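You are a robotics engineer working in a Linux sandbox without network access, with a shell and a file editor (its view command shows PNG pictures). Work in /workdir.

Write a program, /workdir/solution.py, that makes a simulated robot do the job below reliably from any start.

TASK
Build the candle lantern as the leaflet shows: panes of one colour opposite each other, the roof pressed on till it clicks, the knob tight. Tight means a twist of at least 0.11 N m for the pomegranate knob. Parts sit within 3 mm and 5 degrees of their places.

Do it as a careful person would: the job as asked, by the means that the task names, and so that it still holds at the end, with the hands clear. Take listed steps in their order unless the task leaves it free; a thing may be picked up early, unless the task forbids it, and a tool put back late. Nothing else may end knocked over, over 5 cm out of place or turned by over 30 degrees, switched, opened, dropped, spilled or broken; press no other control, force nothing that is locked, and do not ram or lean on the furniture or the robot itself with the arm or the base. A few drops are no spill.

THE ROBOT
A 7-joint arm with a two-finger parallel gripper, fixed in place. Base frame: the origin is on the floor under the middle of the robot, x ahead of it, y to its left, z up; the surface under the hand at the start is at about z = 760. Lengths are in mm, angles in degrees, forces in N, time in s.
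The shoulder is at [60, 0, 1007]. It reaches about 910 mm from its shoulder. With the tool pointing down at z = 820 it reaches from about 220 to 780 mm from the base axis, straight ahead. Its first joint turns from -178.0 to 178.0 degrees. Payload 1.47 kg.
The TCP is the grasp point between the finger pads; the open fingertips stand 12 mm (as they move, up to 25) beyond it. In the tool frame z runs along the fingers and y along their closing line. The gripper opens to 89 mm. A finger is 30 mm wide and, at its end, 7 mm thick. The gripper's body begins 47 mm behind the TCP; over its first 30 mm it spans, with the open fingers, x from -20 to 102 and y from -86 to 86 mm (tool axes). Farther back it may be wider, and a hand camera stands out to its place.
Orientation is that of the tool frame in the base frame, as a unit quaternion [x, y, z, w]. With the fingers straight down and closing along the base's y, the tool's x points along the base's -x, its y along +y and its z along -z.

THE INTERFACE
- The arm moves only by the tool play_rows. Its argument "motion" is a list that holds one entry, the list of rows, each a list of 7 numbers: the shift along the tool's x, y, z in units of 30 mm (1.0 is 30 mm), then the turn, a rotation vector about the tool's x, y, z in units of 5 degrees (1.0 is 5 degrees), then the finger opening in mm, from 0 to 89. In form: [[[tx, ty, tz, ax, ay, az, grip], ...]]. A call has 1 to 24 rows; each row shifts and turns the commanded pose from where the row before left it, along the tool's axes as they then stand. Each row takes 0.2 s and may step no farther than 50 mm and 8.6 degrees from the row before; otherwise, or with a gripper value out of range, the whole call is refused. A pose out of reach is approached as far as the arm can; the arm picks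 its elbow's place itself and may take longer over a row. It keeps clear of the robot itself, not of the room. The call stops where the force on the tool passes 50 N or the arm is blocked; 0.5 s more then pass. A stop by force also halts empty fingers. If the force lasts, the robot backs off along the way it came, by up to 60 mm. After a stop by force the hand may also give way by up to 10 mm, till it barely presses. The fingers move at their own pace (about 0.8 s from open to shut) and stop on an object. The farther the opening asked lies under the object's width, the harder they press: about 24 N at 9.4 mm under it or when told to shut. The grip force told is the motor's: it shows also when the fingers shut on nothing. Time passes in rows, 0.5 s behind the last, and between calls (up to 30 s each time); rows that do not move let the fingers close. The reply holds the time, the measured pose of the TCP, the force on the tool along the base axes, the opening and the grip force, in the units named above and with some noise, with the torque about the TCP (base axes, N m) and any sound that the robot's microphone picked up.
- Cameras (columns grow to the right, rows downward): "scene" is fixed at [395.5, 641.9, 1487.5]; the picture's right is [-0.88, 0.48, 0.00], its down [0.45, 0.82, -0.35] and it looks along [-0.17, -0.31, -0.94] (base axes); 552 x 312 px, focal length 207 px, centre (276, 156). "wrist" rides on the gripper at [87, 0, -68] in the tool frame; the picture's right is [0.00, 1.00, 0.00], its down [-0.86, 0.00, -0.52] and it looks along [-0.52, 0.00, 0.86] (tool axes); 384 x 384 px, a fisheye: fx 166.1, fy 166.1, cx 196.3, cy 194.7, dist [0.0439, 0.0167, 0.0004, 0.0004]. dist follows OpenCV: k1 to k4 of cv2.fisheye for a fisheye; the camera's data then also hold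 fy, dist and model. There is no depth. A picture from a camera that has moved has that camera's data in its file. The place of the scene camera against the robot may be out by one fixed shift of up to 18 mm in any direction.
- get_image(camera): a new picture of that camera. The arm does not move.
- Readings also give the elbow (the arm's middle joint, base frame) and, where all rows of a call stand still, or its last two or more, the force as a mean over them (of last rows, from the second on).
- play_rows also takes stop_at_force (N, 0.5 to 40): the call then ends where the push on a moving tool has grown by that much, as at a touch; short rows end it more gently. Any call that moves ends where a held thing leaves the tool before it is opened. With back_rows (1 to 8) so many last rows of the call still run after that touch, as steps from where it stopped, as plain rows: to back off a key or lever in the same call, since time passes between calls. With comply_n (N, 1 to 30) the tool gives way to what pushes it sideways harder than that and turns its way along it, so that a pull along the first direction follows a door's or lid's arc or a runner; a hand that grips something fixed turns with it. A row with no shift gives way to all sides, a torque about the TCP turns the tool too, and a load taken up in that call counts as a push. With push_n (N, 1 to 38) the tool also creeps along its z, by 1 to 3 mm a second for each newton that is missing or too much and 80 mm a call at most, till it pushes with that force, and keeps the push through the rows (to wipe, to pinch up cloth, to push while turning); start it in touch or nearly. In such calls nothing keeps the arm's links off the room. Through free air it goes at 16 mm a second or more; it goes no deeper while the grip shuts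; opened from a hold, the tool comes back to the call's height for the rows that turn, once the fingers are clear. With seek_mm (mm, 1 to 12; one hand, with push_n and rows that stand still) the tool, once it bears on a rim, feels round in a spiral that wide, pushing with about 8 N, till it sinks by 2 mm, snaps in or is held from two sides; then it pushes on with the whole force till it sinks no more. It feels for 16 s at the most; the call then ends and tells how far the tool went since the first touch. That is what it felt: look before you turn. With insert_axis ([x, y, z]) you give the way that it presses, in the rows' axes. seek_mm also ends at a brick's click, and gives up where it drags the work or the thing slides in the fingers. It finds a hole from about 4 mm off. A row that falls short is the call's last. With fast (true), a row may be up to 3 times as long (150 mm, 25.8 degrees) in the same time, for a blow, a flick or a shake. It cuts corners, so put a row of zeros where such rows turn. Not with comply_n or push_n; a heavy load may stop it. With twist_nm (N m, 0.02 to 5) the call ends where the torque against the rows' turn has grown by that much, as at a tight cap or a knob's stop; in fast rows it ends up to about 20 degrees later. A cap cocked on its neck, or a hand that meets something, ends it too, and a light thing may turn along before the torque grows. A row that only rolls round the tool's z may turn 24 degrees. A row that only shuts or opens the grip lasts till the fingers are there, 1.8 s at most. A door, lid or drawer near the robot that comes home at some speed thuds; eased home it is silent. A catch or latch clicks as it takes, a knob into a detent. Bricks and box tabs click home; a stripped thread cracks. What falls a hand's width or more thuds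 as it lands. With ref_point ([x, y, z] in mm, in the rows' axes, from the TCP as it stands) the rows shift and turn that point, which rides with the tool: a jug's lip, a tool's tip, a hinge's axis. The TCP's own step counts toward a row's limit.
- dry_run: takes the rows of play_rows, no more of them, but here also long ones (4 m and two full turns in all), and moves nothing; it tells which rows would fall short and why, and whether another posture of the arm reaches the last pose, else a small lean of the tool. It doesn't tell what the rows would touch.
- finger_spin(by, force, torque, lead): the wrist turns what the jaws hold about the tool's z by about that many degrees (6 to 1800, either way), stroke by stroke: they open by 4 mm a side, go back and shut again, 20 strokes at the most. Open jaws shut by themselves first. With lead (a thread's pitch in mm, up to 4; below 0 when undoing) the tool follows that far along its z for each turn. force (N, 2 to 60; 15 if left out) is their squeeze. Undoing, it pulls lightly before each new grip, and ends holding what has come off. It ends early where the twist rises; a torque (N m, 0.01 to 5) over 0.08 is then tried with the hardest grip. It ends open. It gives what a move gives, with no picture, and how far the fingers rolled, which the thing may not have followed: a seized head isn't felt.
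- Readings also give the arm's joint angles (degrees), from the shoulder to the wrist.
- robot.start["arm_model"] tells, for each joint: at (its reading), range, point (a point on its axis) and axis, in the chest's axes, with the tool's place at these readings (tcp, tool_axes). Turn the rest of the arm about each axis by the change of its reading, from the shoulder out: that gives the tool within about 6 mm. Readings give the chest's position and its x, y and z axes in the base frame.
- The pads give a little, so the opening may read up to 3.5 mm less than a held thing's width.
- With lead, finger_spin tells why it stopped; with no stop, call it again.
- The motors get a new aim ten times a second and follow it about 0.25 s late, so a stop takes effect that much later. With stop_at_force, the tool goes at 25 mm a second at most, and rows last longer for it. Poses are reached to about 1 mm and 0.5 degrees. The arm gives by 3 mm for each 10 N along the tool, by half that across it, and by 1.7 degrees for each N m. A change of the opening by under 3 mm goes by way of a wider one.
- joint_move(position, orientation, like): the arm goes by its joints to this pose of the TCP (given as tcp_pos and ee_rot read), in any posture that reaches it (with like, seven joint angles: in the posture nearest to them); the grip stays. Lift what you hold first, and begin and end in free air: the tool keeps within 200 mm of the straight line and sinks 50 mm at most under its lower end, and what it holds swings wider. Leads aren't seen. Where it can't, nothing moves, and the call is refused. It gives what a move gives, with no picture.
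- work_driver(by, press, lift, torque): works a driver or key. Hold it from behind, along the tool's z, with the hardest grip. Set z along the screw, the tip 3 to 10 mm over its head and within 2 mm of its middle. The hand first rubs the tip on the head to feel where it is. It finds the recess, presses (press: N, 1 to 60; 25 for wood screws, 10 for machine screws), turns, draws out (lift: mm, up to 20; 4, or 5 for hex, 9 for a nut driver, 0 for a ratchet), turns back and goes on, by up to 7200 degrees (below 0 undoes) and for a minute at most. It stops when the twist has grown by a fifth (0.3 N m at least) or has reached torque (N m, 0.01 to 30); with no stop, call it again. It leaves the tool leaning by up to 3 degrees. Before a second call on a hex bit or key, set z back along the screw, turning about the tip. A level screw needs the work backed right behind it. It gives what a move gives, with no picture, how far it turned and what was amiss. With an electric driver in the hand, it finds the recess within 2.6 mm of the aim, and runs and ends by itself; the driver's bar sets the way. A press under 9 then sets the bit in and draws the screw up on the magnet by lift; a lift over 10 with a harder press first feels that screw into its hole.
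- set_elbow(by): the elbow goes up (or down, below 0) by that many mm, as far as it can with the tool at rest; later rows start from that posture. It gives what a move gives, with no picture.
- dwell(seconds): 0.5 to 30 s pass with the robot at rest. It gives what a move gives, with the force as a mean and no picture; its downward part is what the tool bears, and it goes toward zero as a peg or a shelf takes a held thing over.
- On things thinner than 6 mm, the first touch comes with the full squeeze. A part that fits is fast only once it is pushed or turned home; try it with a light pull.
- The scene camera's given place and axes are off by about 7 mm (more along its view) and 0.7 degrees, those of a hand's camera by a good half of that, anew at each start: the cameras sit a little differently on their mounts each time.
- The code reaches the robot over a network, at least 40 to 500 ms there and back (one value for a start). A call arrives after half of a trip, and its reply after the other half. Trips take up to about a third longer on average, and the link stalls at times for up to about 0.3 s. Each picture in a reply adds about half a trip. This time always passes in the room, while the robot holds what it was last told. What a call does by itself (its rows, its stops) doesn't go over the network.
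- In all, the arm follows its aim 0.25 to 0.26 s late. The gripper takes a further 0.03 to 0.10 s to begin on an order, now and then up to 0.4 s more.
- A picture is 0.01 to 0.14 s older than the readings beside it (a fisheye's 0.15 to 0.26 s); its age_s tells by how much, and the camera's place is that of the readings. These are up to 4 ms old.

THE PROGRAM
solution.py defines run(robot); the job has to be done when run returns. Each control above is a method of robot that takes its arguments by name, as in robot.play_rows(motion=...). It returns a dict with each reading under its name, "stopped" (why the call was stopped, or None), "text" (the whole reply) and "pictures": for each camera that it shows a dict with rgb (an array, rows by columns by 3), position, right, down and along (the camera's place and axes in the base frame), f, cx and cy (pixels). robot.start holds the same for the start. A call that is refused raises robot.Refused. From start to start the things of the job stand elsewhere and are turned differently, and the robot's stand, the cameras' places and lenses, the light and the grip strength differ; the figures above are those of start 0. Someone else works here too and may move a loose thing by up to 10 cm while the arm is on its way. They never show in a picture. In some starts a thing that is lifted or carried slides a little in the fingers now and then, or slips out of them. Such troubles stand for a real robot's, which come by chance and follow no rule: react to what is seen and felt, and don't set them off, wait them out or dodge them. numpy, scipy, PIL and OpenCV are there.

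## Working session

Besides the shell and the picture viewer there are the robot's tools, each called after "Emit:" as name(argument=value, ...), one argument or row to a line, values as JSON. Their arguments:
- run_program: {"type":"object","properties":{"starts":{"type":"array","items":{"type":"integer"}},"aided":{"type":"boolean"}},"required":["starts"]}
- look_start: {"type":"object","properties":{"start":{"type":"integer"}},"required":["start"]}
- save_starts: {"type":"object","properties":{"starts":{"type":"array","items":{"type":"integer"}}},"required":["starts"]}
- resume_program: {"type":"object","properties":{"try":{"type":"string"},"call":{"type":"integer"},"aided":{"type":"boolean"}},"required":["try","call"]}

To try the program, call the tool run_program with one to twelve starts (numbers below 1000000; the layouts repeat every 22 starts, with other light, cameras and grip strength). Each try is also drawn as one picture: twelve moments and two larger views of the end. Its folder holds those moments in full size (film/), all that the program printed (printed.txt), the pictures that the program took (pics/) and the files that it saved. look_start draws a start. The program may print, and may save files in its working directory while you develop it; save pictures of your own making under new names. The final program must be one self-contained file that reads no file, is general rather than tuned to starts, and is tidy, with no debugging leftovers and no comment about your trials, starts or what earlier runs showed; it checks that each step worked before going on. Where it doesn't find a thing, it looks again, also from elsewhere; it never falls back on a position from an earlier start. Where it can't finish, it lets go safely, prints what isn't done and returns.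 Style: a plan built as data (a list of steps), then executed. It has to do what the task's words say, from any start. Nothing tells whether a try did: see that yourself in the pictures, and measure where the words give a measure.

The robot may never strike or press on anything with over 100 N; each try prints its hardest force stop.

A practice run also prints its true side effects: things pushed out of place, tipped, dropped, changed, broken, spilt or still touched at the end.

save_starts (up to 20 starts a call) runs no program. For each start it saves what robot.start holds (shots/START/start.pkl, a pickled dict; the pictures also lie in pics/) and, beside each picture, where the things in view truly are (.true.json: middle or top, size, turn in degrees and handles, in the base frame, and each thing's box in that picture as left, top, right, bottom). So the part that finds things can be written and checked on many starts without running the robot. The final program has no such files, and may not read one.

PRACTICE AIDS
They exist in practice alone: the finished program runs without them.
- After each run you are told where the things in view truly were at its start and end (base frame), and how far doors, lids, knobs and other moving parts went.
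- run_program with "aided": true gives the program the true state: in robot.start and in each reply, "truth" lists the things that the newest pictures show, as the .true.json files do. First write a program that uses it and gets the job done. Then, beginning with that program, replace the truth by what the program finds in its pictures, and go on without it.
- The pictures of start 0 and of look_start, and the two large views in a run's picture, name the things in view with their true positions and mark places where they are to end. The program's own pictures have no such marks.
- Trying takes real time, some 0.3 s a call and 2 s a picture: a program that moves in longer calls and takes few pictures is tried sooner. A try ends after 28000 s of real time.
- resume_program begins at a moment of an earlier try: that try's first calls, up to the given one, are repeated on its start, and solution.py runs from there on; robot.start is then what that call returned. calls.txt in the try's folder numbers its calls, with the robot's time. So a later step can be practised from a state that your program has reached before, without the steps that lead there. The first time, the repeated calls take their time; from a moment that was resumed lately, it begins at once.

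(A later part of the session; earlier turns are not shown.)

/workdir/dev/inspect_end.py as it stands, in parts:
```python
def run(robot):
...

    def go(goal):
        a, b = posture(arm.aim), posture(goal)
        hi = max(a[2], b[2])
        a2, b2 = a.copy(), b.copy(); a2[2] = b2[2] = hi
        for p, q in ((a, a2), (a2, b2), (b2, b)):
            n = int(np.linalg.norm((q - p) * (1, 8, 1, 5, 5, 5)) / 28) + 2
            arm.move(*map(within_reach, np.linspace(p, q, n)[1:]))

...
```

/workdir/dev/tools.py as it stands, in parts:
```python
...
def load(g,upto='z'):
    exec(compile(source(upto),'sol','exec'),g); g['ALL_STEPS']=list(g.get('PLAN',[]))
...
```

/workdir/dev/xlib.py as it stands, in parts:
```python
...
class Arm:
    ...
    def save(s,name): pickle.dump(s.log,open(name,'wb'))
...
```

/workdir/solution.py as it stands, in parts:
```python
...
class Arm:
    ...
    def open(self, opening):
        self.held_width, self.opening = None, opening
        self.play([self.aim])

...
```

```bash
cd /workdir && sed -n 578,1538p solution.py | head -480
```

```text
# --------------------------------------------------------------------- arm

DOWN = turn(x=180)
FULL_STRETCH, FULL_ROLL = 640.0, 150.0


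def stretch(tool):
    """How far the arm has to stretch, from shoulder to wrist, for this pose of the tool."""
    wrist = apply(tool, (0, 0, -247)) - SHOULDER
    along = wrist @ tool[:3, 2]
    return np.hypot(along, np.sqrt(max(wrist @ wrist - along ** 2, 0)) - 76)


def tool_pose(radius, azimuth, height, roll=0.0, lean_aside=0.0, lean_out=0.0):
    """The tool in polar terms round the shoulder. With no roll its camera is on the far side."""
    return (shift(*SHOULDER[:2], height) @ turn(z=azimuth) @ shift(radius)
            @ turn(lean_aside, -lean_out) @ turn(z=roll) @ DOWN)


def posture(tool):
    """The inverse of tool_pose."""
    azimuth = bearing(place(tool) - SHOULDER)
    local = turn(z=-azimuth) @ tool
    lean = np.array([local[1, 2], local[0, 2]])
    lean *= (180 - tilt(local)) / (np.linalg.norm(lean) + 1e-9)
    roll = bearing((turn(-lean[0], lean[1]) @ local)[:3, 0])
    return np.array([apart(place(tool), SHOULDER), azimuth, tool[2, 3], roll, *lean])


def within_reach(terms):
    """The pose for these polar terms, leaning outward as far as it takes to reach it."""
    terms = np.array(terms, float)
    while stretch(tool_pose(*terms)) > FULL_STRETCH + 2 and terms[5] < 60:
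        terms[5] += 1
    return tool_pose(*terms)


def between(start, goal, step, degrees=7.0):
    """Evenly spaced poses on the straight way from one pose to another."""
    way, spin = place(goal) - place(start), rotation_vector(inverse(start) @ goal)
    count = int(max(np.linalg.norm(way) / step, np.linalg.norm(spin) / degrees)) + 1
    return [shift(*share * way) @ start @ turn(*share * spin) for share in np.arange(1, count + 1) / count]


class Arm:
    """Moves the tool to poses in the base frame, and notices when a held thing is lost."""

    def __init__(self, robot):
        self.robot = robot
        self.bias = np.zeros(3)
        self.held_width = None
        self.clicked = False
        self.note(robot.start)
        self.opening = min(self.width, FULL_OPENING)
        self.aim = self.pose

    @property
    def pose(self):
        return shift(*self.bias) @ self.reading

    @property
    def roll(self):
        return -self.joints[6]

    def height_over(self, pose):
        return self.pose[2, 3] - pose[2, 3]

    def note(self, reply):
        self.reading = shift(*reply["tcp_pos"])
        self.reading[:3, :3] = Rotation.from_quat(reply["ee_rot"]).as_matrix()
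        self.width, self.joints = reply["gripper_width"], reply["joint angles"]
        self.listen(reply)
        if self.held_width and self.width < self.held_width - min(8, self.held_width / 2):
            self.held_width, self.aim = None, self.pose
            raise Trouble("the part slipped out of the fingers")
        return reply

    def listen(self, reply):
        """Follows the roof's catch by ear: it snaps as it takes, and pops as it lets go."""
        for sound in re.findall("snap|click|pop", str(reply.get("heard"))):
            self.clicked = sound != "pop"
        return reply

    def agree_with(self, picture):
        """Takes the tool to be where the camera says, so that seeing and moving share one frame."""
        change = place(picture.tool) - place(self.pose)
        self.bias, self.aim = self.bias + change, shift(*change) @ self.aim

    def rows(self, poses):
        steps = [inverse(a) @ b for a, b in zip([self.aim, *poses], poses)]
        return [np.r_[place(step) / 30, rotation_vector(step) / 5, self.opening].tolist() for step in steps]

    def can_follow(self, poses):
        return "fall short" not in self.listen(self.robot.dry_run(motion=[self.rows(poses)]))["text"]

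    def play(self, poses, **options):
        """Plays one row for each pose. Returns why the tool was stopped, if it was."""
        for first in range(0, len(poses), 24):
            batch = poses[first:first + 24]
            reply = self.note(self.robot.play_rows(motion=[self.rows(batch)], **options))
            if reply["stopped"] or {"push_n", "comply_n"} & set(options) or "out of reach" in reply["text"]:
                self.aim = self.pose
                if "out of reach" in reply["text"]:
                    raise OutOfReach("the arm could not reach that far")
                return reply["stopped"]
            self.aim = batch[-1]
        return None

    def move(self, *waypoints, step=35.0, rest=0, **options):
        """Moves through free air, and then rests for so many rows."""
        poses = [pose for a, b in zip((self.aim, *waypoints), waypoints) for pose in between(a, b, step)]
        if self.play(poses + [poses[-1]] * rest, **options):
            raise Bump("the hand met something on its way")
        miss = place(self.pose) - place(self.aim)
        self.aim = shift(*0.5 * miss) @ self.aim @ turn(*0.5 * rotation_vector(inverse(self.aim) @ self.pose))

    def raise_elbow(self):
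        """Brings the elbow back up if it has swung to the side."""
        if abs(self.joints[2]) > 30:
            self.note(self.robot.set_elbow(by=300))

    def is_twisted(self):
        """Whether the wrist has flipped or, if the hand is empty, whether the arm is anywhere near that."""
        elbow, forearm, wrist = abs(self.joints[2]), abs(self.joints[4]), self.joints[5]
        return forearm > 100 or not self.held_width and (max(elbow, forearm) > 60 or wrist < 10)

    def swing(self, goal):
        """Goes by the joints to a pose in free air, with the elbow up and the wrist straight."""
        _, azimuth, _, roll, _, _ = posture(goal)
        self.note(self.robot.joint_move(
            position=(place(goal) - self.bias).tolist(), like=[azimuth, 0, 0, 100, 0, 80, -roll],
            orientation=Rotation.from_matrix(goal[:3, :3]).as_quat().tolist()))
        self.aim = self.pose

    def steady(self, goal, tolerance):
        """Moves to a pose, and corrects until the tool is there."""
        for _ in range(6):
            self.move(goal, step=20, rest=2)
            askew = np.linalg.norm(rotation_vector(inverse(goal) @ self.pose))
            if apart(place(goal), place(self.pose)) < tolerance and askew < 0.6 * tolerance:
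                break

    def feel(self, goal, force, step=4.0):
        """Moves slowly toward a pose. Returns whether a touch ended the move."""
        return bool(self.play(between(self.aim, goal, step, degrees=2), stop_at_force=force))

    def press(self, force, rows=8):
        self.play([self.aim] * rows, push_n=force)

    def seek(self, radius):
        """Bears down and feels round for a gap. Returns the level way that the tool went."""
        before = place(self.pose)
        self.play([self.aim] * 2, push_n=4, seek_mm=radius, insert_axis=(-self.aim[2, :3]).tolist())
        return (place(self.pose) - before)[:2]

    def open(self, opening):
        self.held_width, self.opening = None, opening
        self.play([self.aim])

    def grip(self, width):
        """Shuts the fingers on something of this width."""
        self.open(0.0)
        if abs(self.width - width) > min(4.5, 0.6 * width):
            raise Trouble(f"the fingers closed to {self.width:.0f} mm instead of {width:.0f} mm")
        self.held_width = self.width

    def pinch(self, width, firmly):
        """Closes the fingers on something in stages, so that they don't knock it."""
        for squeeze in (-3, 4, 7.5) if firmly else (-3, 4):
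            self.open(width - squeeze)
        if self.width < width - 2.5:
            raise Trouble("there is nothing between the fingers")

    def screw(self, axis, angle, **options):
        """Turns the tool clockwise round an upright axis. Returns whether a rising twist stopped it."""
        return bool(self.play([turned_about(axis, (0, 0, -a)) @ self.aim for a in range(8, angle + 1, 8)], **options))


# ------------------------------------------------------------------- grips

APPROACH = 45.0
Grip = namedtuple("Grip", "cost pose width opening clearance")


def grip_at(height, depth, width, opening, slant=0, aside=0, along=0, swing=(0, 0, 0), cost=0, clearance=1.5):
    """A grip in a part's frame. The fingers close along its y axis, round the point (`along`, 0, `height`).
    They slant from its z axis, their tips reach `depth` beyond that point, and they stay `clearance`
    above what the part rests on. `swing` turns the whole grip about that point."""
    pose = shift(along, 0, height) @ turn(*swing) @ turn(y=slant) @ DOWN @ shift(aside, 0, depth - fingertip(width))
    return Grip(cost, pose, width, opening, clearance)


def fitting(part, grips):
    """Those of the grips in which the hand meets the part only with its pads."""
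    return [grip for grip in grips if Thing(hand(grip.width + 2), grip.pose).gap(part.skin) > 0.5]


def approach(tool, distance):
    """The tool drawn back from a grip: as nearly upward as the gap between its fingers allows."""
    up = np.array([0, 0, 1]) - tool[2, 1] * tool[:3, 1]
    near = min(distance, APPROACH)
    return shift(z=distance - near) @ shift(*near * up / np.linalg.norm(up)) @ tool


def strain(tool):
    """What it costs the arm to hold the tool so, and to lift it a little."""
    lean = 180 - tilt(tool)
    if lean > 66 or max(stretch(tool), stretch(shift(z=30) @ tool)) > FULL_STRETCH:
        return np.inf
    roll, folding = posture(tool)[3], max(250 - stretch(tool), 0)
    return (roll / 100) ** 2 + (lean / 30) ** 2 + (folding / 50) ** 2 if abs(roll) < FULL_ROLL else np.inf


class Room:
    """The free space between the things on the table, less a margin."""

    def __init__(self, things, boards, margin):
        self.points = np.vstack([np.zeros((0, 3))] + [thing.skin for thing in things])
        self.boards, self.margin = list(boards), margin

    def headroom(self, points):
        """How high the lowest of these points is above the table and the boards."""
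        points = points[points[:, 2] < TABLE_Z + 2 * BOARD_HEIGHT]
        over_board = np.zeros(len(points), bool)
        for board in self.boards:
            over_board |= (abs(apply(inverse(board.pose), points)) < BOARD.points.max(0) + (1, 1, 99)).all(1)
        return (points[:, 2] - TABLE_Z - BOARD_HEIGHT * over_board).min(initial=np.inf)

    def crowding(self, tool, grip, opening):
        """What it costs that the hand passes close to things on its way down to this pose."""
        if self.headroom(Thing(hand(grip.width), tool).skin) < grip.clearance:
            return np.inf
        if self.headroom(Thing(hand(opening), tool).skin) < grip.clearance:
            return np.inf
        points, gap = self.points[apart(self.points.T, place(tool)) < 280], np.inf
        if Thing(hand(grip.width), tool).gap(points) < 1:
            return np.inf
        for distance in (0, 15, 30, 45, 70, 100, 130):
            gap = min(gap, Thing(hand(opening), approach(tool, distance)).gap(points) - self.margin)
            if gap < 1:
                return np.inf
        return (max(12 - gap, 0) / 5) ** 2

    def easiest(self, poses, grip, opening, limit):
        """Of a part's poses, the one at which a grip costs least (and under the limit), with that cost."""
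        best = None
        for cost, i in sorted((strain(pose @ grip.pose), i) for i, pose in enumerate(poses)):
            if cost >= limit:
                break
            cost += self.crowding(poses[i] @ grip.pose, grip, opening)
            if cost < limit:
                limit, best = cost, poses[i]
        return (np.inf if best is None else limit), best

    def transfers(self, sources, goals, grips):
        """Ways to take a part from one of its poses to one of the goals, as (source, grip, goal), best first."""
        ways, limit = [], 30.0
        for grip in sorted(grips, key=lambda g: g.cost):
            taking, source = self.easiest(sources, grip, grip.opening, limit - grip.cost)
            if source is not None:
                leaving, goal = self.easiest(goals, grip, parting(grip), limit - grip.cost - taking)
                if goal is not None:
                    ways.append((grip.cost + taking + leaving, source, grip, goal))
                    limit = min(limit, ways[-1][0] + 1)
        return [way[1:] for way in sorted(ways, key=lambda way: way[0])]


def parting(grip):
    """The opening that lets a part go."""
    return min(grip.width + 12, FULL_OPENING)


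def alike(thing, turns):
    """The poses in which a part would look the same. A round one that lies starts with its y axis level."""
    pose = thing.pose
    if len(turns) > 4 and lies(thing):
        pose = pose @ turn(z=bearing(pose[2, :2]))
    poses = [pose @ turn(z=angle) for angle in turns]
    if thing.shape in PANES and lies(thing):
        poses += [pose @ shift(z=PANE_HEIGHT) @ turn(x=180) for pose in poses]
    return poses


def lies(thing):
    return tilt(thing.pose) > 30


# ---------------------------------------------------------------- the plan

# A seat's `mouth` lies that high above it. Where a part catches on the mouth, the `nudges` are tried.
# It goes in tipped by `tip` about its y axis, and is turned upright once it is in.
Entry = namedtuple("Entry", "mouth nudges tip")

# Each step sets a `part` on its `seat` on a `base`. The part looks alike at its `turns` about its axis,
# and the fingers fit its seat at the `seat_turns`. `grips` bring it there; `regrips` stand it up first.
Step = namedtuple("Step", "name part base seat entry turns seat_turns grips regrips")

ANY_TURN, QUARTERS, HALVES = range(0, 360, 15), range(0, 360, 90), (0, 180)
ALL_ROUND = [(0, 0), (0, 0)] + [apply(turn(z=a), (r, 0, 0))[:2] for r in (1.5, 3) for a in (0, 180, 90, 270)]
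SLANTS = range(-125, 126, 5)

RING = Entry(RING_TOP - FRAME_FLOOR, ALL_ROUND, 0)
GROOVES = Entry(POST_TOP - FRAME_FLOOR, [(0, 0), (1.2, 0), (-1.2, 0), (2.5, 0), (-2.5, 0), (0, 2.5), (0, -2.5),
                                         (4, 0), (-4, 0), (5.5, 0), (-5.5, 0)], 0)
POSTS = Entry(ROOF_LIP, ALL_ROUND, 0)
STUD = Entry(STUD_TOP - CHIMNEY_TOP, [(0, 0)], 0)
SLOT = Entry(HOLDER_HEIGHT, [(0, sign * k * 0.6) for k in (0, 1, 0.5, 2, 1.5, 3, 2.5, 4, 5, 6) for sign in (1, -1)], 4)

CANDLE_GRIPS = [
    grip_at(CANDLE_HEIGHT, depth, CANDLE_WIDTH, opening, cost=(34 - depth) / 8 + (64 - opening) / 8)
    for depth in (34, 22) for opening in (64, 52)]
CANDLE_REGRIPS = [
    grip_at(height, depth, CANDLE_WIDTH, 60, slant, cost=(14 - depth) / 4 + abs(height - 30) / 8)
    for slant in SLANTS for depth in (14, 10, 7) for height in (30, 17, 40)] + [
    grip_at(CANDLE_HEIGHT / 2, -3, CANDLE_HEIGHT, opening, swing=(90, 0, 0), cost=8 + (72 - opening) / 4)
    for opening in (72, 62)]
PANE_GRIPS = [
    grip_at(PANE_HEIGHT - 14 + higher, 20, PANE_THICKNESS, 26, slant, along=along, cost=(along / 15) ** 2 + higher / 4)
    for slant in range(-50, 51, 5) for along in (0, -10, 10, -20, 20) for higher in (0, 6)]
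PANE_REGRIPS = [
    grip_at(PANE_HEIGHT - 30, 10, PANE_WIDTH, FULL_OPENING, slant, swing=(0, 0, 90))
    for slant in range(-50, 51, 10)] + [
    grip_at(56, 8, PANE_WIDTH, FULL_OPENING, slant, swing=(0, 0, 90), cost=2)
    for slant in (-45, -35, 35, 45)] + [
    grip_at(height, (beyond - 15 * np.cos(np.radians(slant))) / abs(np.sin(np.radians(slant))), PANE_WIDTH,
            FULL_OPENING, slant, swing=(0, 0, 90), cost=(14 - beyond) / 3 + abs(height - 56) / 8, clearance=clearance)
    for slant in (-90, -75, -65, -60, -50, 50, 60, 65, 75, 90) for height in (56, 70, 44)
    for beyond, clearance in ((14, 1.5), (8, 1.5), (4, -4))]
ROOF_GRIP = grip_at(CHIMNEY_FOOT, -2.5, CHIMNEY_WIDTH, 56)
ROOF_REGRIPS = fitting(ROOF, [
    grip_at(height, depth, CHIMNEY_WIDTH, 50, slant, cost=(height - 50 + 16 - depth) / 6)
    for slant in SLANTS for depth in (16, 8, 0) for height in (50, 54, 58)])
KNOB_GRIPS = [
    grip_at(KNOB_WAIST, depth, KNOB_WIDTH, opening, cost=(16 - depth) / 3 + (52 - opening) / 8)
    for depth in (16, 8) for opening in (52, 42)]
KNOB_REGRIPS = [
    grip_at(KNOB_WAIST, depth, KNOB_WIDTH, 50, slant, aside, cost=(11 - depth) / 2 + abs(aside) / 8)
    for slant in SLANTS for depth in (11, 8, 6) for aside in (0, -4, 4)] + [
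    grip_at(19.6, depth, KNOB_LENGTH, 54, slant, swing=(rest, 0, 0), cost=(11 - depth) / 2 + 4)
    for slant in range(-50, 51, 10) for depth in (11, 6) for rest in (73, 117)]
TURNING_GRIP = grip_at(KNOB_WAIST, 9, KNOB_WIDTH, ROOF_GRIP.opening)


def pane_step(name, part, side):
    seat = turn(z=side) @ shift(0, GROOVE_OFFSET, FRAME_FLOOR)
    return Step(name, part, "frame", seat, GROOVES, HALVES, HALVES, PANE_GRIPS, PANE_REGRIPS)


PLAN = [
    Step("candle", CANDLE, "frame", shift(z=FRAME_FLOOR), RING, ANY_TURN, QUARTERS, CANDLE_GRIPS, CANDLE_REGRIPS),
    pane_step("first red pane", RED_PANE, 0),
    pane_step("second red pane", RED_PANE, 180),
    pane_step("first green pane", GREEN_PANE, 90),
    pane_step("second green pane", GREEN_PANE, 270),
    Step("roof", ROOF, "frame", shift(z=POST_TOP - ROOF_LIP), POSTS, QUARTERS, QUARTERS, [ROOF_GRIP], ROOF_REGRIPS),
    Step("knob", KNOB, "roof", shift(z=CHIMNEY_TOP), STUD, ANY_TURN, ANY_TURN, KNOB_GRIPS, KNOB_REGRIPS),
]

# The poses, from a slot, of a pane that has toppled: with its foot on the holder, or on the board beside it.
FALLS = [shift(z=HOLDER_HEIGHT + 2) @ turn(x=lean) for lean in (-105, -90, -35, 35, 90, 105)] + [
    shift(0, aside, 2) @ turn(x=lean) for aside in (-12, 12) for lean in (-70, -45, -25, 25, 45, 70)]

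ATTEMPTS = 10
KNOB_PUSH, KNOB_TORQUE, KNOB_PITCH, STROKE, OVERRUN = 4, 0.18, 1.25, 192, 4
LIKELY, FAIR, SURE = 0.35, 0.5, 0.6
LOWEST_FLIGHT = TABLE_Z + 130
LONGEST_SLIDE = 40
SURVEYS = [(430, (-22, 14, 50, 86)), (520, (-40, -4, 32, 68, 104))]


# ------------------------------------------------------------- the builder

def wound_back(knob, grip):
    """The knob's pose turned about its axis so that the wrist has a whole stroke before it."""
    return knob @ turn(z=STROKE / 2 - posture(knob @ grip.pose)[3])


class Builder:
    """Keeps track of where things are, and carries out the steps."""

    def __init__(self, robot):
        self.robot = robot
        self.arm = Arm(robot)
        self.camera = Camera(robot.start["pictures"]["wrist"], self.arm.reading)
        self.things = {}
        self.boards = {}
        self.built = ["frame"]
        self.lantern_top = TABLE_Z + POST_TOP
        self.held = None
        self.taken_from = None
        self.lost_at = {}
        self.knob_tight = False
        self.margin = 0

    def others(self, name, around=None):
        """The known things apart from this one; with a point, only those near it."""
        return [thing for key, thing in self.things.items()
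                if key != name and (around is None or apart(thing.middle, around) < 260)]

    def seat(self, step):
        return self.things[step.base].pose @ step.seat

    # ---- moving about

    def flight_height(self, way, opening):
        """The lowest height at which the hand and its load clear everything along these polar terms."""
        tools = [within_reach(terms) for terms in way]
        tops = [self.lantern_top if name == "frame" else thing.points[:, 2].max()
                for name, thing in self.things.items() if min(apart(thing.middle, place(t)) for t in tools) < 220]
        level = max([LOWEST_FLIGHT] + [top + (LONGEST_SLIDE if self.held else 14) for top in tops])
        body = np.vstack([hand(round(opening)).points] + ([self.held.points] if self.held else []))
        return level - min((body @ tool[2, :3]).min() for tool in tools)

    def travel(self, goal, opening=None):
        """Goes to a pose. If a leaning grip has twisted the arm, it is first set right, high above everything."""
        arm = self.arm
        arm.raise_elbow()
        if arm.is_twisted():
            _, azimuth, _, *angles = posture(arm.aim)
            with suppress(OutOfReach):
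                self.fly(within_reach([480, azimuth, TABLE_Z + 340, *angles]))
            with suppress(self.robot.Refused):
                arm.swing(tool_pose(450, azimuth, TABLE_Z + 360))
        self.fly(goal, opening)

    def fly(self, goal, opening=None):
        """Goes up and over to a pose, and gently down to it."""
        arm = self.arm
        start, end = posture(arm.aim), posture(goal)
        if abs(start[3]) > 90:
            start[3] = arm.roll + wrap(start[3] - arm.roll)
        narrowest = arm.width if opening is None else min(arm.width, opening)
        height, clear = (self.flight_height(way, narrowest) for way in (np.linspace(start, end, 12), [end]))
        rise, fall = start.copy(), end.copy()
        rise[2], fall[2] = max(start[2], height), max(end[2], height)
        for a, b in ((start, rise), (rise, fall), (fall, end)):
            if a is rise and opening is not None:
                arm.opening = opening
            size = np.linalg.norm((b - a) * (1, np.radians(b[0]), 1, 5, 5, 5))
            if size > 2 or a is rise:
                step = 25.0 if self.held else 35.0
                way = map(within_reach, np.linspace(a, b, int(size / step * 1.2) + 2)[1:])
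                arm.move(*way, step=step, **({"stop_at_force": 10} if a is fall and b[2] < clear - 2 else {}))

    # ---- looking

    def look(self):
        """A picture, taken once the arm has come to rest."""
        arm = self.arm
        arm.note(self.robot.dwell(seconds=0.5))
        data = arm.listen(self.robot.get_image(camera="wrist"))["pictures"]["wrist"]
        picture = Picture(self.camera, data, arm.reading, arm.width)
        arm.agree_with(picture)
        return picture

    def look_from(self, views):
        """Pictures from these poses of the empty hand, each drawn in until the arm reaches it."""
        views = [posture(view) for view in views]
        first, last = (abs(terms - posture(self.arm.pose))[[1, 3]].sum() for terms in (views[0], views[-1]))
        pictures = []
        for terms in views if first <= last else views[::-1]:
            terms[0] = max(terms[0], NEAREST + 20)
            terms[2] = max(terms[2], self.flight_height([terms], FULL_OPENING) + 1)
            while stretch(tool_pose(*terms)) > FULL_STRETCH:
                terms[0] -= 5
            self.travel(tool_pose(*terms), FULL_OPENING)
            pictures.append(self.look())
        return pictures

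    def survey(self, radius, azimuths):
        return self.look_from([tool_pose(radius, azimuth, TABLE_Z + 340, lean_out=20) for azimuth in azimuths])

    def look_over(self, point, height):
        radius, azimuth = posture(shift(*point))[:2]
        return self.look_from([tool_pose(radius, azimuth, height, roll) for roll in (-60, 60)])

    def look_closely(self, thing):
        """Two pictures from just above a thing. A standing pane is seen from both its faces."""
        if thing.shape not in PANES or lies(thing):
```

```bash
cd /workdir && sed -n 1056,1538p solution.py
```

```text
        """Two pictures from just above a thing. A standing pane is seen from both its faces."""
        if thing.shape not in PANES or lies(thing):
            return self.look_over(thing.middle, LOWEST_FLIGHT)
        over = shift(*thing.middle[:2], LOWEST_FLIGHT) @ turn(z=bearing(thing.pose[:3, 0]))
        tool = min((over @ turn(z=a) @ DOWN for a in HALVES), key=lambda pose: abs(posture(pose)[3]))
        return self.look_from([tool @ shift(-self.camera.mount[0, 3], side) for side in (-80, 80)])

    def calibrate(self, frame, survey):
        """Looks at the frame from several sides, and fits both its pose and the camera's mount."""
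        over = shift(*frame.middle[:2], TABLE_Z) @ turn(z=bearing(frame.pose[:3, 0]))
        over = min((over @ turn(z=a) for a in QUARTERS), key=lambda pose: abs(posture(pose @ DOWN)[3]))
        pictures = self.look_from([
            over @ shift(z=height) @ turn(z=roll) @ DOWN @ shift(-back) @ turn(y=lean)
            for height, roll, back, lean in ((145, -90, 60, 0), (250, 0, 0, 0), (170, 0, 0, 20), (145, 90, 20, 0))])
        self.camera.learn_mount(survey + pictures)
        self.camera.correction = np.eye(4)
        _, frame = climb(Thing(FRAME, over), pictures, (16, 16, 0, 0, 0, 8), rounds=4)
        return fit(frame, pictures, (10, 10, 0.4, 0.05, 0.05, 5), mount_spread=(4, 4, 4, 0.5, 0.5, 0.5))

    def find_frame(self):
        """Finds the frame, and notes where the other things seem to be."""
        for radius, azimuths in SURVEYS + SURVEYS[:1]:
            survey = self.survey(radius, azimuths)
            self.camera.balance(survey)
            for _, guess in distinct(search(FRAME, survey, SHOULDER, FARTHEST))[:2]:
                for _, near in search(FRAME, self.look_over(guess.middle, TABLE_Z + 250), guess.middle, 130)[:1]:
                    share, frame = self.calibrate(near, survey)
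                    if share > SURE:
                        self.things["frame"] = frame
                        self.take_stock(survey)
                        return
        raise Trouble("the frame is nowhere to be seen")

    def take_stock(self, pictures):
        """Notes the likeliest place of the rack, of each part and of the spare board."""
        self.find_rack(pictures)
        for step in PLAN:
            for thing in self.guesses(step, pictures, SHOULDER, FARTHEST)[:1]:
                self.things[step.name] = thing
        for merit, board in search(BOARD, pictures, SHOULDER, FARTHEST, self.others(None)):
            if merit > SURE and all(apart(board.middle, known.middle) > 190 for known in self.boards.values()):
                self.boards["spare"] = board

    def find_rack(self, pictures):
        """Notes the rack, if the pictures show a board with panes in its slots."""
        def filling(rack):
            return sum(max(likeness(Thing(pane, rack.pose @ slot), pictures) for pane in PANES) for slot in SLOTS)

        racks = [entry for entry in search(RACK, pictures, SHOULDER, FARTHEST) if filling(entry[1]) > 0.15]
        racks += [settle(Thing(RACK, rack.pose @ shift(0, step)), pictures)
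                  for _, rack in racks[:2] for step in (-SLOT_PITCH, 0, SLOT_PITCH)]
        merit, rack = max(racks, key=lambda entry: entry[0] + filling(entry[1]) / 4, default=(0, None))
        if merit > SURE:
            self.note_rack(rack.pose)

    def note_rack(self, pose):
        self.things["rack"], self.boards["rack"] = Thing(HOLDERS, pose), Thing(BOARD, pose)

    def slots(self):
        """The poses of panes in the rack's slots, nearest first."""
        poses = [self.things["rack"].pose @ slot for slot in SLOTS if "rack" in self.things]
        return sorted(poses, key=lambda pose: apart(place(pose), SHOULDER))

    def is_vacant(self, step, thing):
        """Whether no other known part takes up the place of this one."""
        others = self.others(step.name, thing.middle)
        return all(thing.gap([other.middle]) > 20 for other in others if other.shape is step.part)

    def guesses(self, step, pictures, around, within):
        """What pictures from afar show that may be this step's part, best first."""
        others = self.others(step.name)
        slotted = [Thing(step.part, slot) for slot in self.slots() if step.part in PANES]
        slotted = [pane for pane in slotted if self.is_vacant(step, pane) and likeness(pane, pictures, others) > 0.08]
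        matches = self.matches(step, pictures, around, within)
        matches.sort(key=lambda entry: apart(entry[1].middle, self.things["frame"].middle) / 2500 - entry[0])
        found = [thing for _, thing in matches]
        return found + slotted if step.name in self.lost_at else slotted + found

    def matches(self, step, pictures, around, within):
        """What the pictures show near a point that may be this step's part, with its merit, best first."""
        part, others = step.part, self.others(step.name, None if within > 300 else around)
        found = [(merit - 0.15 * (part in PANES), thing)
                 for merit, thing in search(part, pictures, around, within, others, count=8 if within > 300 else 3)
                 if thing.gap(self.things["frame"].skin) > -4 and thing.points[:, 2].min() > TABLE_Z - 5]
        if step.base in self.built and apart(place(self.seat(step)), around) < within + 30:
            for lift in (0,) if part in PANES else (0, step.entry.mouth):
                found.append(align(Thing(part, shift(z=lift) @ self.seat(step)), pictures, others))
        for guess in [Thing(part, slot) for slot in self.slots() if part in PANES]:
            if apart(guess.middle, around) < within and likeness(guess, pictures, others) > 0.05:
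                found.append(settle_upright(guess, pictures, others))
        if part in PANES and step.name in self.lost_at:
            toppled = [Thing(part, slot @ fall) for slot in self.slots() for fall in FALLS]
            toppled = distinct([(likeness(guess, pictures, others), guess) for guess in toppled])
            found += [settle(guess, pictures, others) for merit, guess in toppled[:3] if merit > 0.2]
        return distinct([(merit, thing) for merit, thing in found if merit > LIKELY and self.is_vacant(step, thing)])

    def whereabouts(self, step):
        """Places to look for a part: where it was last, and then what ever wider searches turn up."""
        known = self.things.pop(step.name, None)
        if known:
            yield known
        last = known.middle if known else self.lost_at.get(step.name)
        for sweep in ([None] if last is not None else []) + SURVEYS:
            self.things.pop(step.name, None)
            pictures = self.survey(*sweep) if sweep else self.look_over(last, TABLE_Z + 290)
            if step.part in PANES:
                self.find_rack(pictures)
            yield from self.guesses(step, pictures, *((SHOULDER, FARTHEST) if sweep else (last, 300)))[:3]

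    def locate(self, step):
        """The part as seen from close by."""
        for guess in self.whereabouts(step):
            for _ in range(2):
                self.things[step.name] = guess
                pictures = self.look_closely(guess)
                self.follow_lantern(pictures)
                self.follow_rack(pictures)
                matches = self.matches(step, pictures, guess.middle, 130)
                if not matches or matches[0][0] < SURE:
                    break
                thing = matches[0][1]
                if apart(thing.middle, guess.middle) < 30:
                    self.things[step.name] = thing
                    return thing
                guess = thing
        self.things.pop(step.name, None)
        raise Missing(f"the {step.name} is nowhere to be seen")

    def refit(self, name, pictures, load):
        """How a known thing has moved, if the pictures show it from close by and near its old place."""
        old = self.things.get(name)
        if old is None or min(apart(old.middle, place(p.told)) for p in pictures) > 220:
            return None
        share, new = fit(old, pictures, (3, 3, 0.2, 0.02, 0.02, 2), self.others(name, old.middle) + list(load))
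        return new.pose @ inverse(old.pose) if share > 0.45 else None

    def follow_rack(self, pictures, load=()):
        motion = self.refit("rack", pictures, load)
        if motion is not None:
            self.note_rack(motion @ self.things["rack"].pose)

    def follow_lantern(self, pictures, load=()):
        """Updates the pose of what is built. Returns whether the pictures show it."""
        motion = self.refit("roof" if "roof" in self.built else "frame", pictures, load)
        if motion is not None:
            self.shift_lantern(motion)
        return motion is not None

    def shift_lantern(self, motion):
        for name in self.built:
            self.things[name] = self.things[name].moved(motion)

    def find_lantern_again(self, *added):
        """Looks round its last place for what is built, both with and without the `added` things on it."""
        old = self.things["frame"]
        pictures = self.look_over(old.middle, TABLE_Z + 290)
        found = []
        for count in range(len(added) + 1):
            pieces = [self.things[name] for name in self.built] + list(added[:count])
            whole = Part("dark", FRAME_FLOOR, 60, [(0, ANY_WAY)], FRAME.slack, *[
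                (colour, apply(inverse(old.pose) @ piece.pose, solid))
                for piece in pieces for colour, solid in zip(piece.shape.colours, piece.shape.solids)])
            found += search(whole, pictures, old.middle, 160, count=4) + [settle(Thing(whole, old.pose), pictures)]
        merit, lantern = max(found, key=lambda entry: entry[0])
        if merit < LIKELY:
            raise Missing("the lantern is no longer to be seen")
        half_turns = [lantern.pose @ turn(z=a) @ inverse(old.pose) for a in HALVES]
        self.shift_lantern(min(half_turns, key=lambda motion: abs(bearing(motion[:3, 0]))))
        self.follow_lantern(self.look_over(self.things["frame"].middle, LOWEST_FLIGHT))

    # ---- handling

    def room(self, step):
        return Room(self.others(step.name), self.boards.values(), self.margin)

    def choose(self, step, thing, goals, grips):
        """The best way to bring a thing to one of the goals that the arm can follow, or None."""
        self.arm.raise_elbow()
        for source, grip, goal in self.room(step).transfers(alike(thing, step.turns), goals, grips)[:8]:
            stations = [posture(pose) for pose in (self.arm.aim, source @ grip.pose, goal @ grip.pose)]
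            way = [within_reach(terms) for a, b in zip(stations, stations[1:]) for terms in np.linspace(a, b, 8)[1:]]
            if self.arm.can_follow(way):
                return source, grip, goal
        return None

    def take(self, step, source, grip):
        arm, tool = self.arm, source @ grip.pose
        above = within_reach(posture(approach(tool, APPROACH)))
        self.travel(above, grip.opening)
        arm.steady(above, 0.5 if grip.opening - grip.width < 8 else 0.9)
        arm.feel(approach(tool, 30), 6)
        arm.feel(tool, 6)
        if np.linalg.norm(place(arm.pose) - place(tool)) > 5:
            raise Bump(f"the hand met something above the {step.name}")
        arm.grip(grip.width)
        miss = inverse(arm.pose) @ tool
        slip = shift(miss[0, 3], 0, miss[2, 3]) @ turn(y=rotation_vector(miss)[1])
        self.held, self.taken_from = Thing(step.part, slip @ inverse(grip.pose)), (source, grip)
        del self.things[step.name]
        arm.move(within_reach(posture(shift(z=28) @ arm.aim)), step=8)

    def check_hold(self, picture):
        """Measures how far the held part has slid. A pane that shows only its edge is left to touch."""
        tool, pane = picture.tool, self.held.shape in PANES
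        if pane and abs(self.held.pose[1, 1]) > 0.5:
            return
        thing, others = self.held.moved(tool), self.others(None, place(tool))
        level = np.cross(tool[:3, 1], (0, 0, 1))
        level /= np.linalg.norm(level)
        axes = np.array([level, tool[:3, 1], np.cross(level, tool[:3, 1])]).T
        _, thing = climb(thing, [picture], (0, 0, 4, 0, 0, 0), others)
        spread = (3, 0.3, 4, 0.3, 4, 0.5) if pane else (0.05 + (180 - tilt(tool)) / 20, 0.05, 4, 0.1, 0.5, 0.1)
        share, thing = fit(thing, [picture], spread, others, axes)
        if share > 0.4:
            self.held = thing.moved(inverse(tool))

    def tool_for(self, pose):
        """The pose of the tool that has the held part at this pose."""
        return pose @ inverse(self.held.pose)

    def release(self, step, pose, grip):
        self.arm.open(parting(grip))
        self.things[step.name], self.held = Thing(step.part, pose), None
        self.arm.move(within_reach(posture(approach(self.arm.aim, 40))), step=10)

    def set_down(self, step, goal, grip):
        """Lowers the held part until it stands, and lets it go."""
        in_slot = step.part in PANES and tilt(goal) < 30
        self.travel(within_reach(posture(shift(z=60 if in_slot else 40) @ self.tool_for(goal))))
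        picture = self.look()
        self.check_hold(picture)
        if in_slot:
            self.follow_rack([picture], [self.held.moved(picture.tool)])
            goal = min((slot @ turn(z=a) for slot in self.slots() for a in HALVES),
                       key=lambda pose: abs(pose - goal).sum(), default=goal)
            self.insert(step, goal, SLOT)
        else:
            self.arm.steady(shift(z=26) @ self.tool_for(goal), 0.6)
            self.arm.feel(shift(z=-8) @ self.tool_for(goal), 2.5, step=1.5)
        self.release(step, goal, grip)

    def free_places(self, step, thing):
        """Upright poses with room for the part: on a board or, if there is none, where it is."""
        space = 25 + np.hypot(*step.part.points[:, :2].T).max()
        for x, y in ((60, 90), (75, 105)):
            points = box(np.linspace(-x, x, 4), np.linspace(-y, y, 5), (BOARD_HEIGHT,))
            places = [board.pose @ shift(*point) for board in self.boards.values() for point in points]
            places = [pose for pose in places if apart(place(pose), SHOULDER) < 660 and all(
                other.gap(apply(pose, [(0, 0, 10), (0, 0, 50)])) > space for other in self.others(step.name))]
            if len(places) > 2:
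                break
        return places or [shift(*thing.middle[:2], thing.points[:, 2].min())]

    def lying_poses(self, step, thing, places, slant, yaws):
        """Poses of a part that lies at this slant in the roomiest of these places.
        At no yaw its top is toward the robot."""
        lying = thing.moved(turn(y=tilt(thing.pose) - slant) @ turn(z=180 - bearing(thing.pose[:3, 2])))
        lying = lying.moved(shift(*-lying.middle[:2], -lying.points[:, 2].min()))
        laid = [lying.moved(shift(*place(pose)) @ turn(z=bearing(place(pose) - SHOULDER) + yaw))
                for pose in places for yaw in yaws if apart(place(pose), SHOULDER) > 420 or len(places) < 6]
        points = self.room(step).points
        laid.sort(key=lambda t: -min(t.gap(points), t.moved(shift(*80 * t.pose[:3, 2])).gap(points)))
        return [pose for t in laid[:3 * len(yaws)] for pose in alike(t, step.turns)[::max(len(step.turns) // 4, 1)]]

    def better_poses(self, step, thing):
        """Lists of poses for a part that can't be taken straight to its seat, the handiest first: upright,
        then lying clear and as nearly upright as it will rest, and then lying clear any way round."""
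        places = self.free_places(step, thing)
        if step.part in PANES:
            fillers = self.others(step.name if tilt(thing.pose) > 10 else None)
            empty = [slot for slot in self.slots() if apart(place(slot), SHOULDER) < 690 and all(
                other.gap([apply(slot, step.part.middle)]) > 20 for other in fillers)]
            yield [slot @ turn(z=a) for slot in empty for a in HALVES]
        else:
            yield [pose @ turn(z=a) for pose in places for a in range(0, 360, 30)]
        if lies(thing):
            slants = [slant for slant, _ in step.part.rests if slant]
            nearest = np.argmin([abs(slant - tilt(thing.pose)) for slant in slants])
            for yaws, slant in product([(-40, 0, 40), range(80, 300, 50)], slants[:nearest + 1]):
                yield self.lying_poses(step, thing, places, slant, yaws)

    def rearrange(self, step, thing):
        """Moves a part to where it is easier to grip for its seat."""
        for goals in self.better_poses(step, thing):
            way = self.choose(step, thing, goals, step.regrips)
            if way:
                source, grip, goal = way
                self.take(step, source, grip)
                self.set_down(step, goal, grip)
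                return
        raise Trouble(f"there is no way to grip the {step.name} as it lies")

    def insert(self, step, goal, entry):
        """Lowers the held part into its seat. Where it catches on the mouth, it looks whether
        the part has slid in the fingers, and tries a little to the side."""
        arm = self.arm
        start = entry.mouth + (LONGEST_SLIDE if step.part in PANES else 8)
        for attempt, nudge in enumerate(entry.nudges):
            tipped = self.tool_for(goal @ shift(*nudge) @ turned_about((PANE_WIDTH / 2, 0, 0), (0, entry.tip, 0)))
            arm.steady(shift(z=start) @ tipped, 0.45)
            touched = arm.feel(shift(z=entry.mouth - 8) @ tipped, 3, step=1.5)
            if entry is SLOT and attempt == 0 and arm.height_over(tipped) > entry.mouth - 3:
                goal = shift(*arm.seek(4)) @ goal
            if arm.height_over(tipped) < entry.mouth - 3 or step.part is KNOB or step.part is ROOF and arm.clicked:
                break
            start = arm.height_over(tipped) + 3
            arm.move(shift(z=3) @ arm.pose)
            if attempt == 0 and step.part not in PANES:
                self.check_hold(self.look())
        else:
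            raise Trouble(f"the {step.name} does not go into its seat")
        tool = self.tool_for(goal @ shift(*nudge))
        if step.part in PANES:
            arm.feel(shift(z=min(entry.mouth - 12, 20)) @ tool, 8)
        if step.part not in (ROOF, KNOB):
            touched = arm.feel(shift(z=-10) @ tool, 4, step=2)
            touched = touched and arm.height_over(tool) < min(entry.mouth - 3, LONGEST_SLIDE)
        if step.part is KNOB:
            touched = touched and arm.height_over(tool) > entry.mouth - 2
        if not touched and step.part is not ROOF:
            raise Trouble(f"the {step.name} did not come to rest in its seat")

    def mount(self, step, source, grip, goal):
        """Takes a part to its seat and fastens it there. Returns whether the lantern was still in its place."""
        on_base = inverse(self.things[step.base].pose) @ goal
        self.take(step, source, grip)
        view = posture(self.tool_for(goal) @ shift(-2.2 * step.part.core))
        view[2] = self.flight_height([view], grip.width) + 1
        self.travel(within_reach(view))
        picture = self.look()
        self.check_hold(picture)
        if not self.follow_lantern([picture], [self.held.moved(picture.tool)]):
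            self.put_back(step)
            self.find_lantern_again()
            return False
        goal = self.things[step.base].pose @ on_base
        if step.part is KNOB:
            goal = wound_back(goal, grip)
        self.travel(shift(z=step.entry.mouth + LONGEST_SLIDE) @ self.tool_for(goal))
        self.lantern_top = max(self.lantern_top, Thing(step.part, goal).points[:, 2].max() + 7)
        self.insert(step, goal, step.entry)
        if step.part is ROOF:
            self.click_home()
        if step.part is KNOB:
            self.arm.press(KNOB_PUSH, rows=4)
            self.arm.screw(place(goal), STROKE, twist_nm=KNOB_TORQUE, push_n=KNOB_PUSH)
            self.screw_tight(step, STUD.mouth - KNOB_PITCH * STROKE / 360)
        self.release(step, goal, grip)
        return True

    def click_home(self):
        """Presses the held roof down until it clicks."""
        for force in (10, 18):
            self.arm.press(force)
            self.arm.press(2, rows=5)
            if self.arm.clicked:
                return
        raise Trouble("the roof does not click")

    def reach_round(self, tool):
        """Turns the open hand round the knob to this pose."""
        arm = self.arm
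        level = shift(z=max(arm.height_over(tool), 0)) @ tool
        arm.move(level @ turn(z=(posture(tool)[3] - posture(arm.aim)[3]) / 2), level, tool, step=10)
        arm.steady(tool, 0.5)

    def click_again(self):
        """The thread can jerk the roof's catch open as it takes. Presses the roof home by its chimney."""
        tools = [self.things["roof"].pose @ turn(z=a) @ ROOF_GRIP.pose for a in QUARTERS]
        self.reach_round(min(tools, key=lambda tool: abs(posture(tool)[3])))
        self.arm.grip(ROOF_GRIP.width)
        self.click_home()
        self.arm.open(ROOF_GRIP.opening)
        self.arm.move(shift(z=36) @ self.arm.aim, step=10)

    def screw_tight(self, step, rise):
        """Turns the knob, which stands so high over its seat, until two strokes running end at the full twist.
        A soft pinch spares the roof's catch; only the seated knob gets a firm one."""
        arm, seat = self.arm, wound_back(self.seat(step), TURNING_GRIP)
        self.things[step.name], self.held, stops = Thing(KNOB, seat), None, 0
        while stops < 2 or not arm.clicked:
            if rise < -OVERRUN:
                raise Trouble("the knob turns but does not get tight")
            arm.open(TURNING_GRIP.opening)
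            if not arm.clicked:
                self.click_again()
            self.reach_round(shift(z=max(rise, 0)) @ seat @ TURNING_GRIP.pose)
            arm.pinch(KNOB_WIDTH, firmly=stops > 0 or rise < 0.3)
            stops = stops + 1 if arm.screw(place(seat), STROKE, twist_nm=KNOB_TORQUE, comply_n=2) else 0
            rise -= KNOB_PITCH * STROKE / 360
        self.knob_tight = True

    def put_back(self, step):
        self.set_down(step, *self.taken_from)

    def let_go(self, step):
        """Frees the hand after some trouble: what it holds goes back to where it came from."""
        if self.held and self.arm.held_width:
            try:
                self.put_back(step)
            except Trouble as trouble:
                print(f"{step.name}: {trouble}")
        if self.held:
            self.lost_at[step.name] = place(self.arm.pose)
            self.held = None
        self.arm.open(min(self.arm.width + 12, FULL_OPENING))

    def is_seated(self, step, thing, slack=0.0):
        offset = inverse(self.seat(step)) @ thing.pose
        return apart(place(offset), (0, 0)) < 2.5 and -3 < offset[2, 3] < 3 + slack and tilt(offset) < 4

    def is_fast(self, step):
        """Whether the roof has clicked and the knob is tight, as far as this step calls for it."""
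        return (step.part not in (ROOF, KNOB) or self.arm.clicked) and (step.part is not KNOB or self.knob_tight)

    def is_in_place(self, step):
        """Looks whether a part sits in its seat. If it doesn't seem to, the lantern may have been moved."""
        for again in (False, True):
            if again:
                self.find_lantern_again(self.things[step.name])
            self.things[step.name] = Thing(step.part, self.seat(step))
            pictures = self.look_closely(self.things[step.name])
            self.follow_lantern(pictures)
            guess = Thing(step.part, self.seat(step))
            merit, thing = align(guess, pictures, self.others(step.name, guess.middle))
            if merit > FAIR and self.is_seated(step, thing):
                self.things[step.name] = thing
                return self.is_fast(step)
        return False

    def advance(self, step):
        """Finds a part and does the next thing that it needs. Returns whether it should now be in place."""
        thing = self.locate(step)
        if self.is_seated(step, thing) and self.is_fast(step):
            return True
        if step.part is KNOB and self.is_seated(step, thing, STUD.mouth):
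            goal = wound_back(self.seat(step), TURNING_GRIP)
            self.travel(approach(goal @ TURNING_GRIP.pose, APPROACH), TURNING_GRIP.opening)
            self.screw_tight(step, thing.pose[2, 3] - goal[2, 3])
            self.release(step, goal, TURNING_GRIP)
            return True
        goals = [self.seat(step) @ turn(z=angle) for angle in step.seat_turns]
        way = None if lies(thing) else self.choose(step, thing, goals, step.grips)
        if way:
            return self.mount(step, *way)
        self.rearrange(step, thing)
        return False

    def carry_out(self, step):
        self.margin = 0
        for _ in range(ATTEMPTS):
            try:
                if self.advance(step) and self.is_in_place(step):
                    self.built.append(step.name)
                    return
            except Missing:
                raise
            except (Trouble, self.robot.Refused) as trouble:
                print(f"{step.name}: {trouble}")
                self.margin += 3 * isinstance(trouble, Bump)
                self.let_go(step)
        raise Trouble(f"the {step.name} could not be fitted")

    def withdraw(self):
        terms = posture(self.arm.aim)
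        terms[2] = max(terms[2], TABLE_Z + 300)
        self.travel(within_reach(terms), FULL_OPENING)


def run(robot):
    builder = Builder(robot)
    to_do = list(PLAN)
    try:
        builder.find_frame()
        while to_do:
            builder.carry_out(to_do[0])
            print(f"{to_do.pop(0).name}: in place")
    except (Trouble, robot.Refused) as trouble:
        print(f"Stopped: {trouble}. Not done: {', '.join(step.name for step in to_do)}.")
    try:
        builder.withdraw()
    except (Trouble, robot.Refused) as trouble:
        print(f"The hand could not be drawn back all the way: {trouble}.")
```

```bash
cd /workdir && ls runs/048_start273/pics | head -80; sed -n 1,30p dev/inside.py
```

```text
000_scene.json
000_scene.png
000_wrist.json
000_wrist.png
005_wrist.json
005_wrist.png
009_wrist.json
009_wrist.png
012_wrist.json
012_wrist.png
016_wrist.json
016_wrist.png
020_wrist.json
020_wrist.png
024_wrist.json
024_wrist.png
028_wrist.json
028_wrist.png
033_wrist.json
033_wrist.png
036_wrist.json
036_wrist.png
040_wrist.json
040_wrist.png
044_wrist.json
044_wrist.png
048_wrist.json
048_wrist.png
064_wrist.json
064_wrist.png
080_wrist.json
080_wrist.png
084_wrist.json
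084_wrist.png
088_wrist.json
088_wrist.png
093_wrist.json
093_wrist.png
108_wrist.json
108_wrist.png
128_wrist.json
128_wrist.png
132_wrist.json
132_wrist.png
135_wrist.json
135_wrist.png
138_wrist.json
138_wrist.png
153_wrist.json
153_wrist.png
174_wrist.json
174_wrist.png
178_wrist.json
178_wrist.png
181_wrist.json
181_wrist.png
185_wrist.json
185_wrist.png
201_wrist.json
201_wrist.png
222_wrist.json
222_wrist.png
225_wrist.json
225_wrist.png
228_wrist.json
228_wrist.png
231_wrist.json
231_wrist.png
247_wrist.json
247_wrist.png
267_wrist.json
267_wrist.png
270_wrist.json
270_wrist.png
274_wrist.json
274_wrist.png
278_wrist.json
278_wrist.png
292_wrist.json
292_wrist.png
"""For each try: the last close picture of the open lantern (just before the roof is set on) and the last one of the knob."""
import sys, glob, json, numpy as np
from PIL import Image, ImageDraw
run, out = sys.argv[1], sys.argv[2]
centres = json.loads(sys.argv[3])
dirs = sorted(glob.glob(f'runs/{run}_start*'))
S = 390
sheet = Image.new('RGB', (4 * S, S * ((len(dirs) + 3) // 4)))
for i, d in enumerate(dirs):
    c = np.array([*centres[d.split('start')[1]], 830.])
    best = None
    for f in sorted(glob.glob(d + '/pics/*wrist.json')):
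        j = json.load(open(f)); R = np.array([j['right'], j['down'], j['along']])
        def px(p):
            v = R @ (p - j['position']); o = np.hypot(*v[:2]) + 1e-9; a = np.arctan2(o, v[2])
            return v[:2] / o * a * (1 + j['dist'][0] * a * a) * j['f'] + (j['cx'], j['cy'])
        if np.hypot(*(c - j['position'])[:2]) > 130 or j['position'][2] > 1060: continue
        im = Image.open(f[:-4] + 'png').convert('RGB'); u = px(c)
        crop = im.crop((int(u[0]) - 100, int(u[1]) - 100, int(u[0]) + 100, int(u[1]) + 100))
        a = np.asarray(crop).astype(float) + 5
        red = (a[..., 0] > 1.7 * a[..., 1]).mean(); green = ((a[..., 1] > 1.3 * a[..., 0]) & (a[..., 1] > 1.3 * a[..., 2])).mean()
        inner = a[80:120, 80:120]; candle = (inner[..., 0] > 1.7 * inner[..., 1]).mean()
        if red > 0.03 and candle > 0.1: best = (f, crop)
    f, crop = best
    im = Image.fromarray((255 * (np.asarray(crop) / 255.) ** 0.65).astype(np.uint8)).resize((S, S), Image.LANCZOS)
    ImageDraw.Draw(im).text((4, 4), d[5:] + ' ' + f[-14:-11], fill='yellow')
    sheet.paste(im, (S * (i % 4), S * (i // 4)))
sheet.save(out)
```

```bash
cd /workdir && cat > dev/track273.py <<'E'
import glob, json, numpy as np
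from PIL import Image, ImageDraw
d='runs/048_start273'
fs=sorted(glob.glob(d+'/pics/*wrist.json'))[:20]
S=320
sheet=Image.new('RGB',(5*S,4*S))
for i,f in enumerate(fs):
    j=json.load(open(f)); R=np.array([j['right'],j['down'],j['along']])
    def px(p):
        v=R@(np.array(p,float)-j['position']); o=np.hypot(*v[:2])+1e-9; a=np.arctan2(o,v[2])
        return v[:2]/o*a*(1+j['dist'][0]*a*a)*j['f']+(j['cx'],j['cy'])
    im=Image.open(f[:-4]+'png').convert('RGB'); dr=ImageDraw.Draw(im)
    for p,c in (((443,158,770),'yellow'),((504,161,770),'cyan')):
        u=px(p); dr.ellipse((u[0]-3,u[1]-3,u[0]+3,u[1]+3),outline=c,width=2)
    im=im.resize((S,S)); ImageDraw.Draw(im).text((4,4),f[-14:-11]+' cam z %.0f'%j['position'][2],fill='yellow')
    sheet.paste(im,(S*(i%5),S*(i//5)))
sheet.save('dev/track273.png')
E
python3 dev/track273.py
# measuring routine (practice only): add the elbow handling, then put it behind the library
sed -i 's/^    def go(goal):$/    def go(goal):\n        arm.raise_elbow()/' dev/inspect_end.py
cat dev/src/*.py dev/inspect_end.py > solution.py && python3 -c "import solution" && echo built
```

```text
built
```

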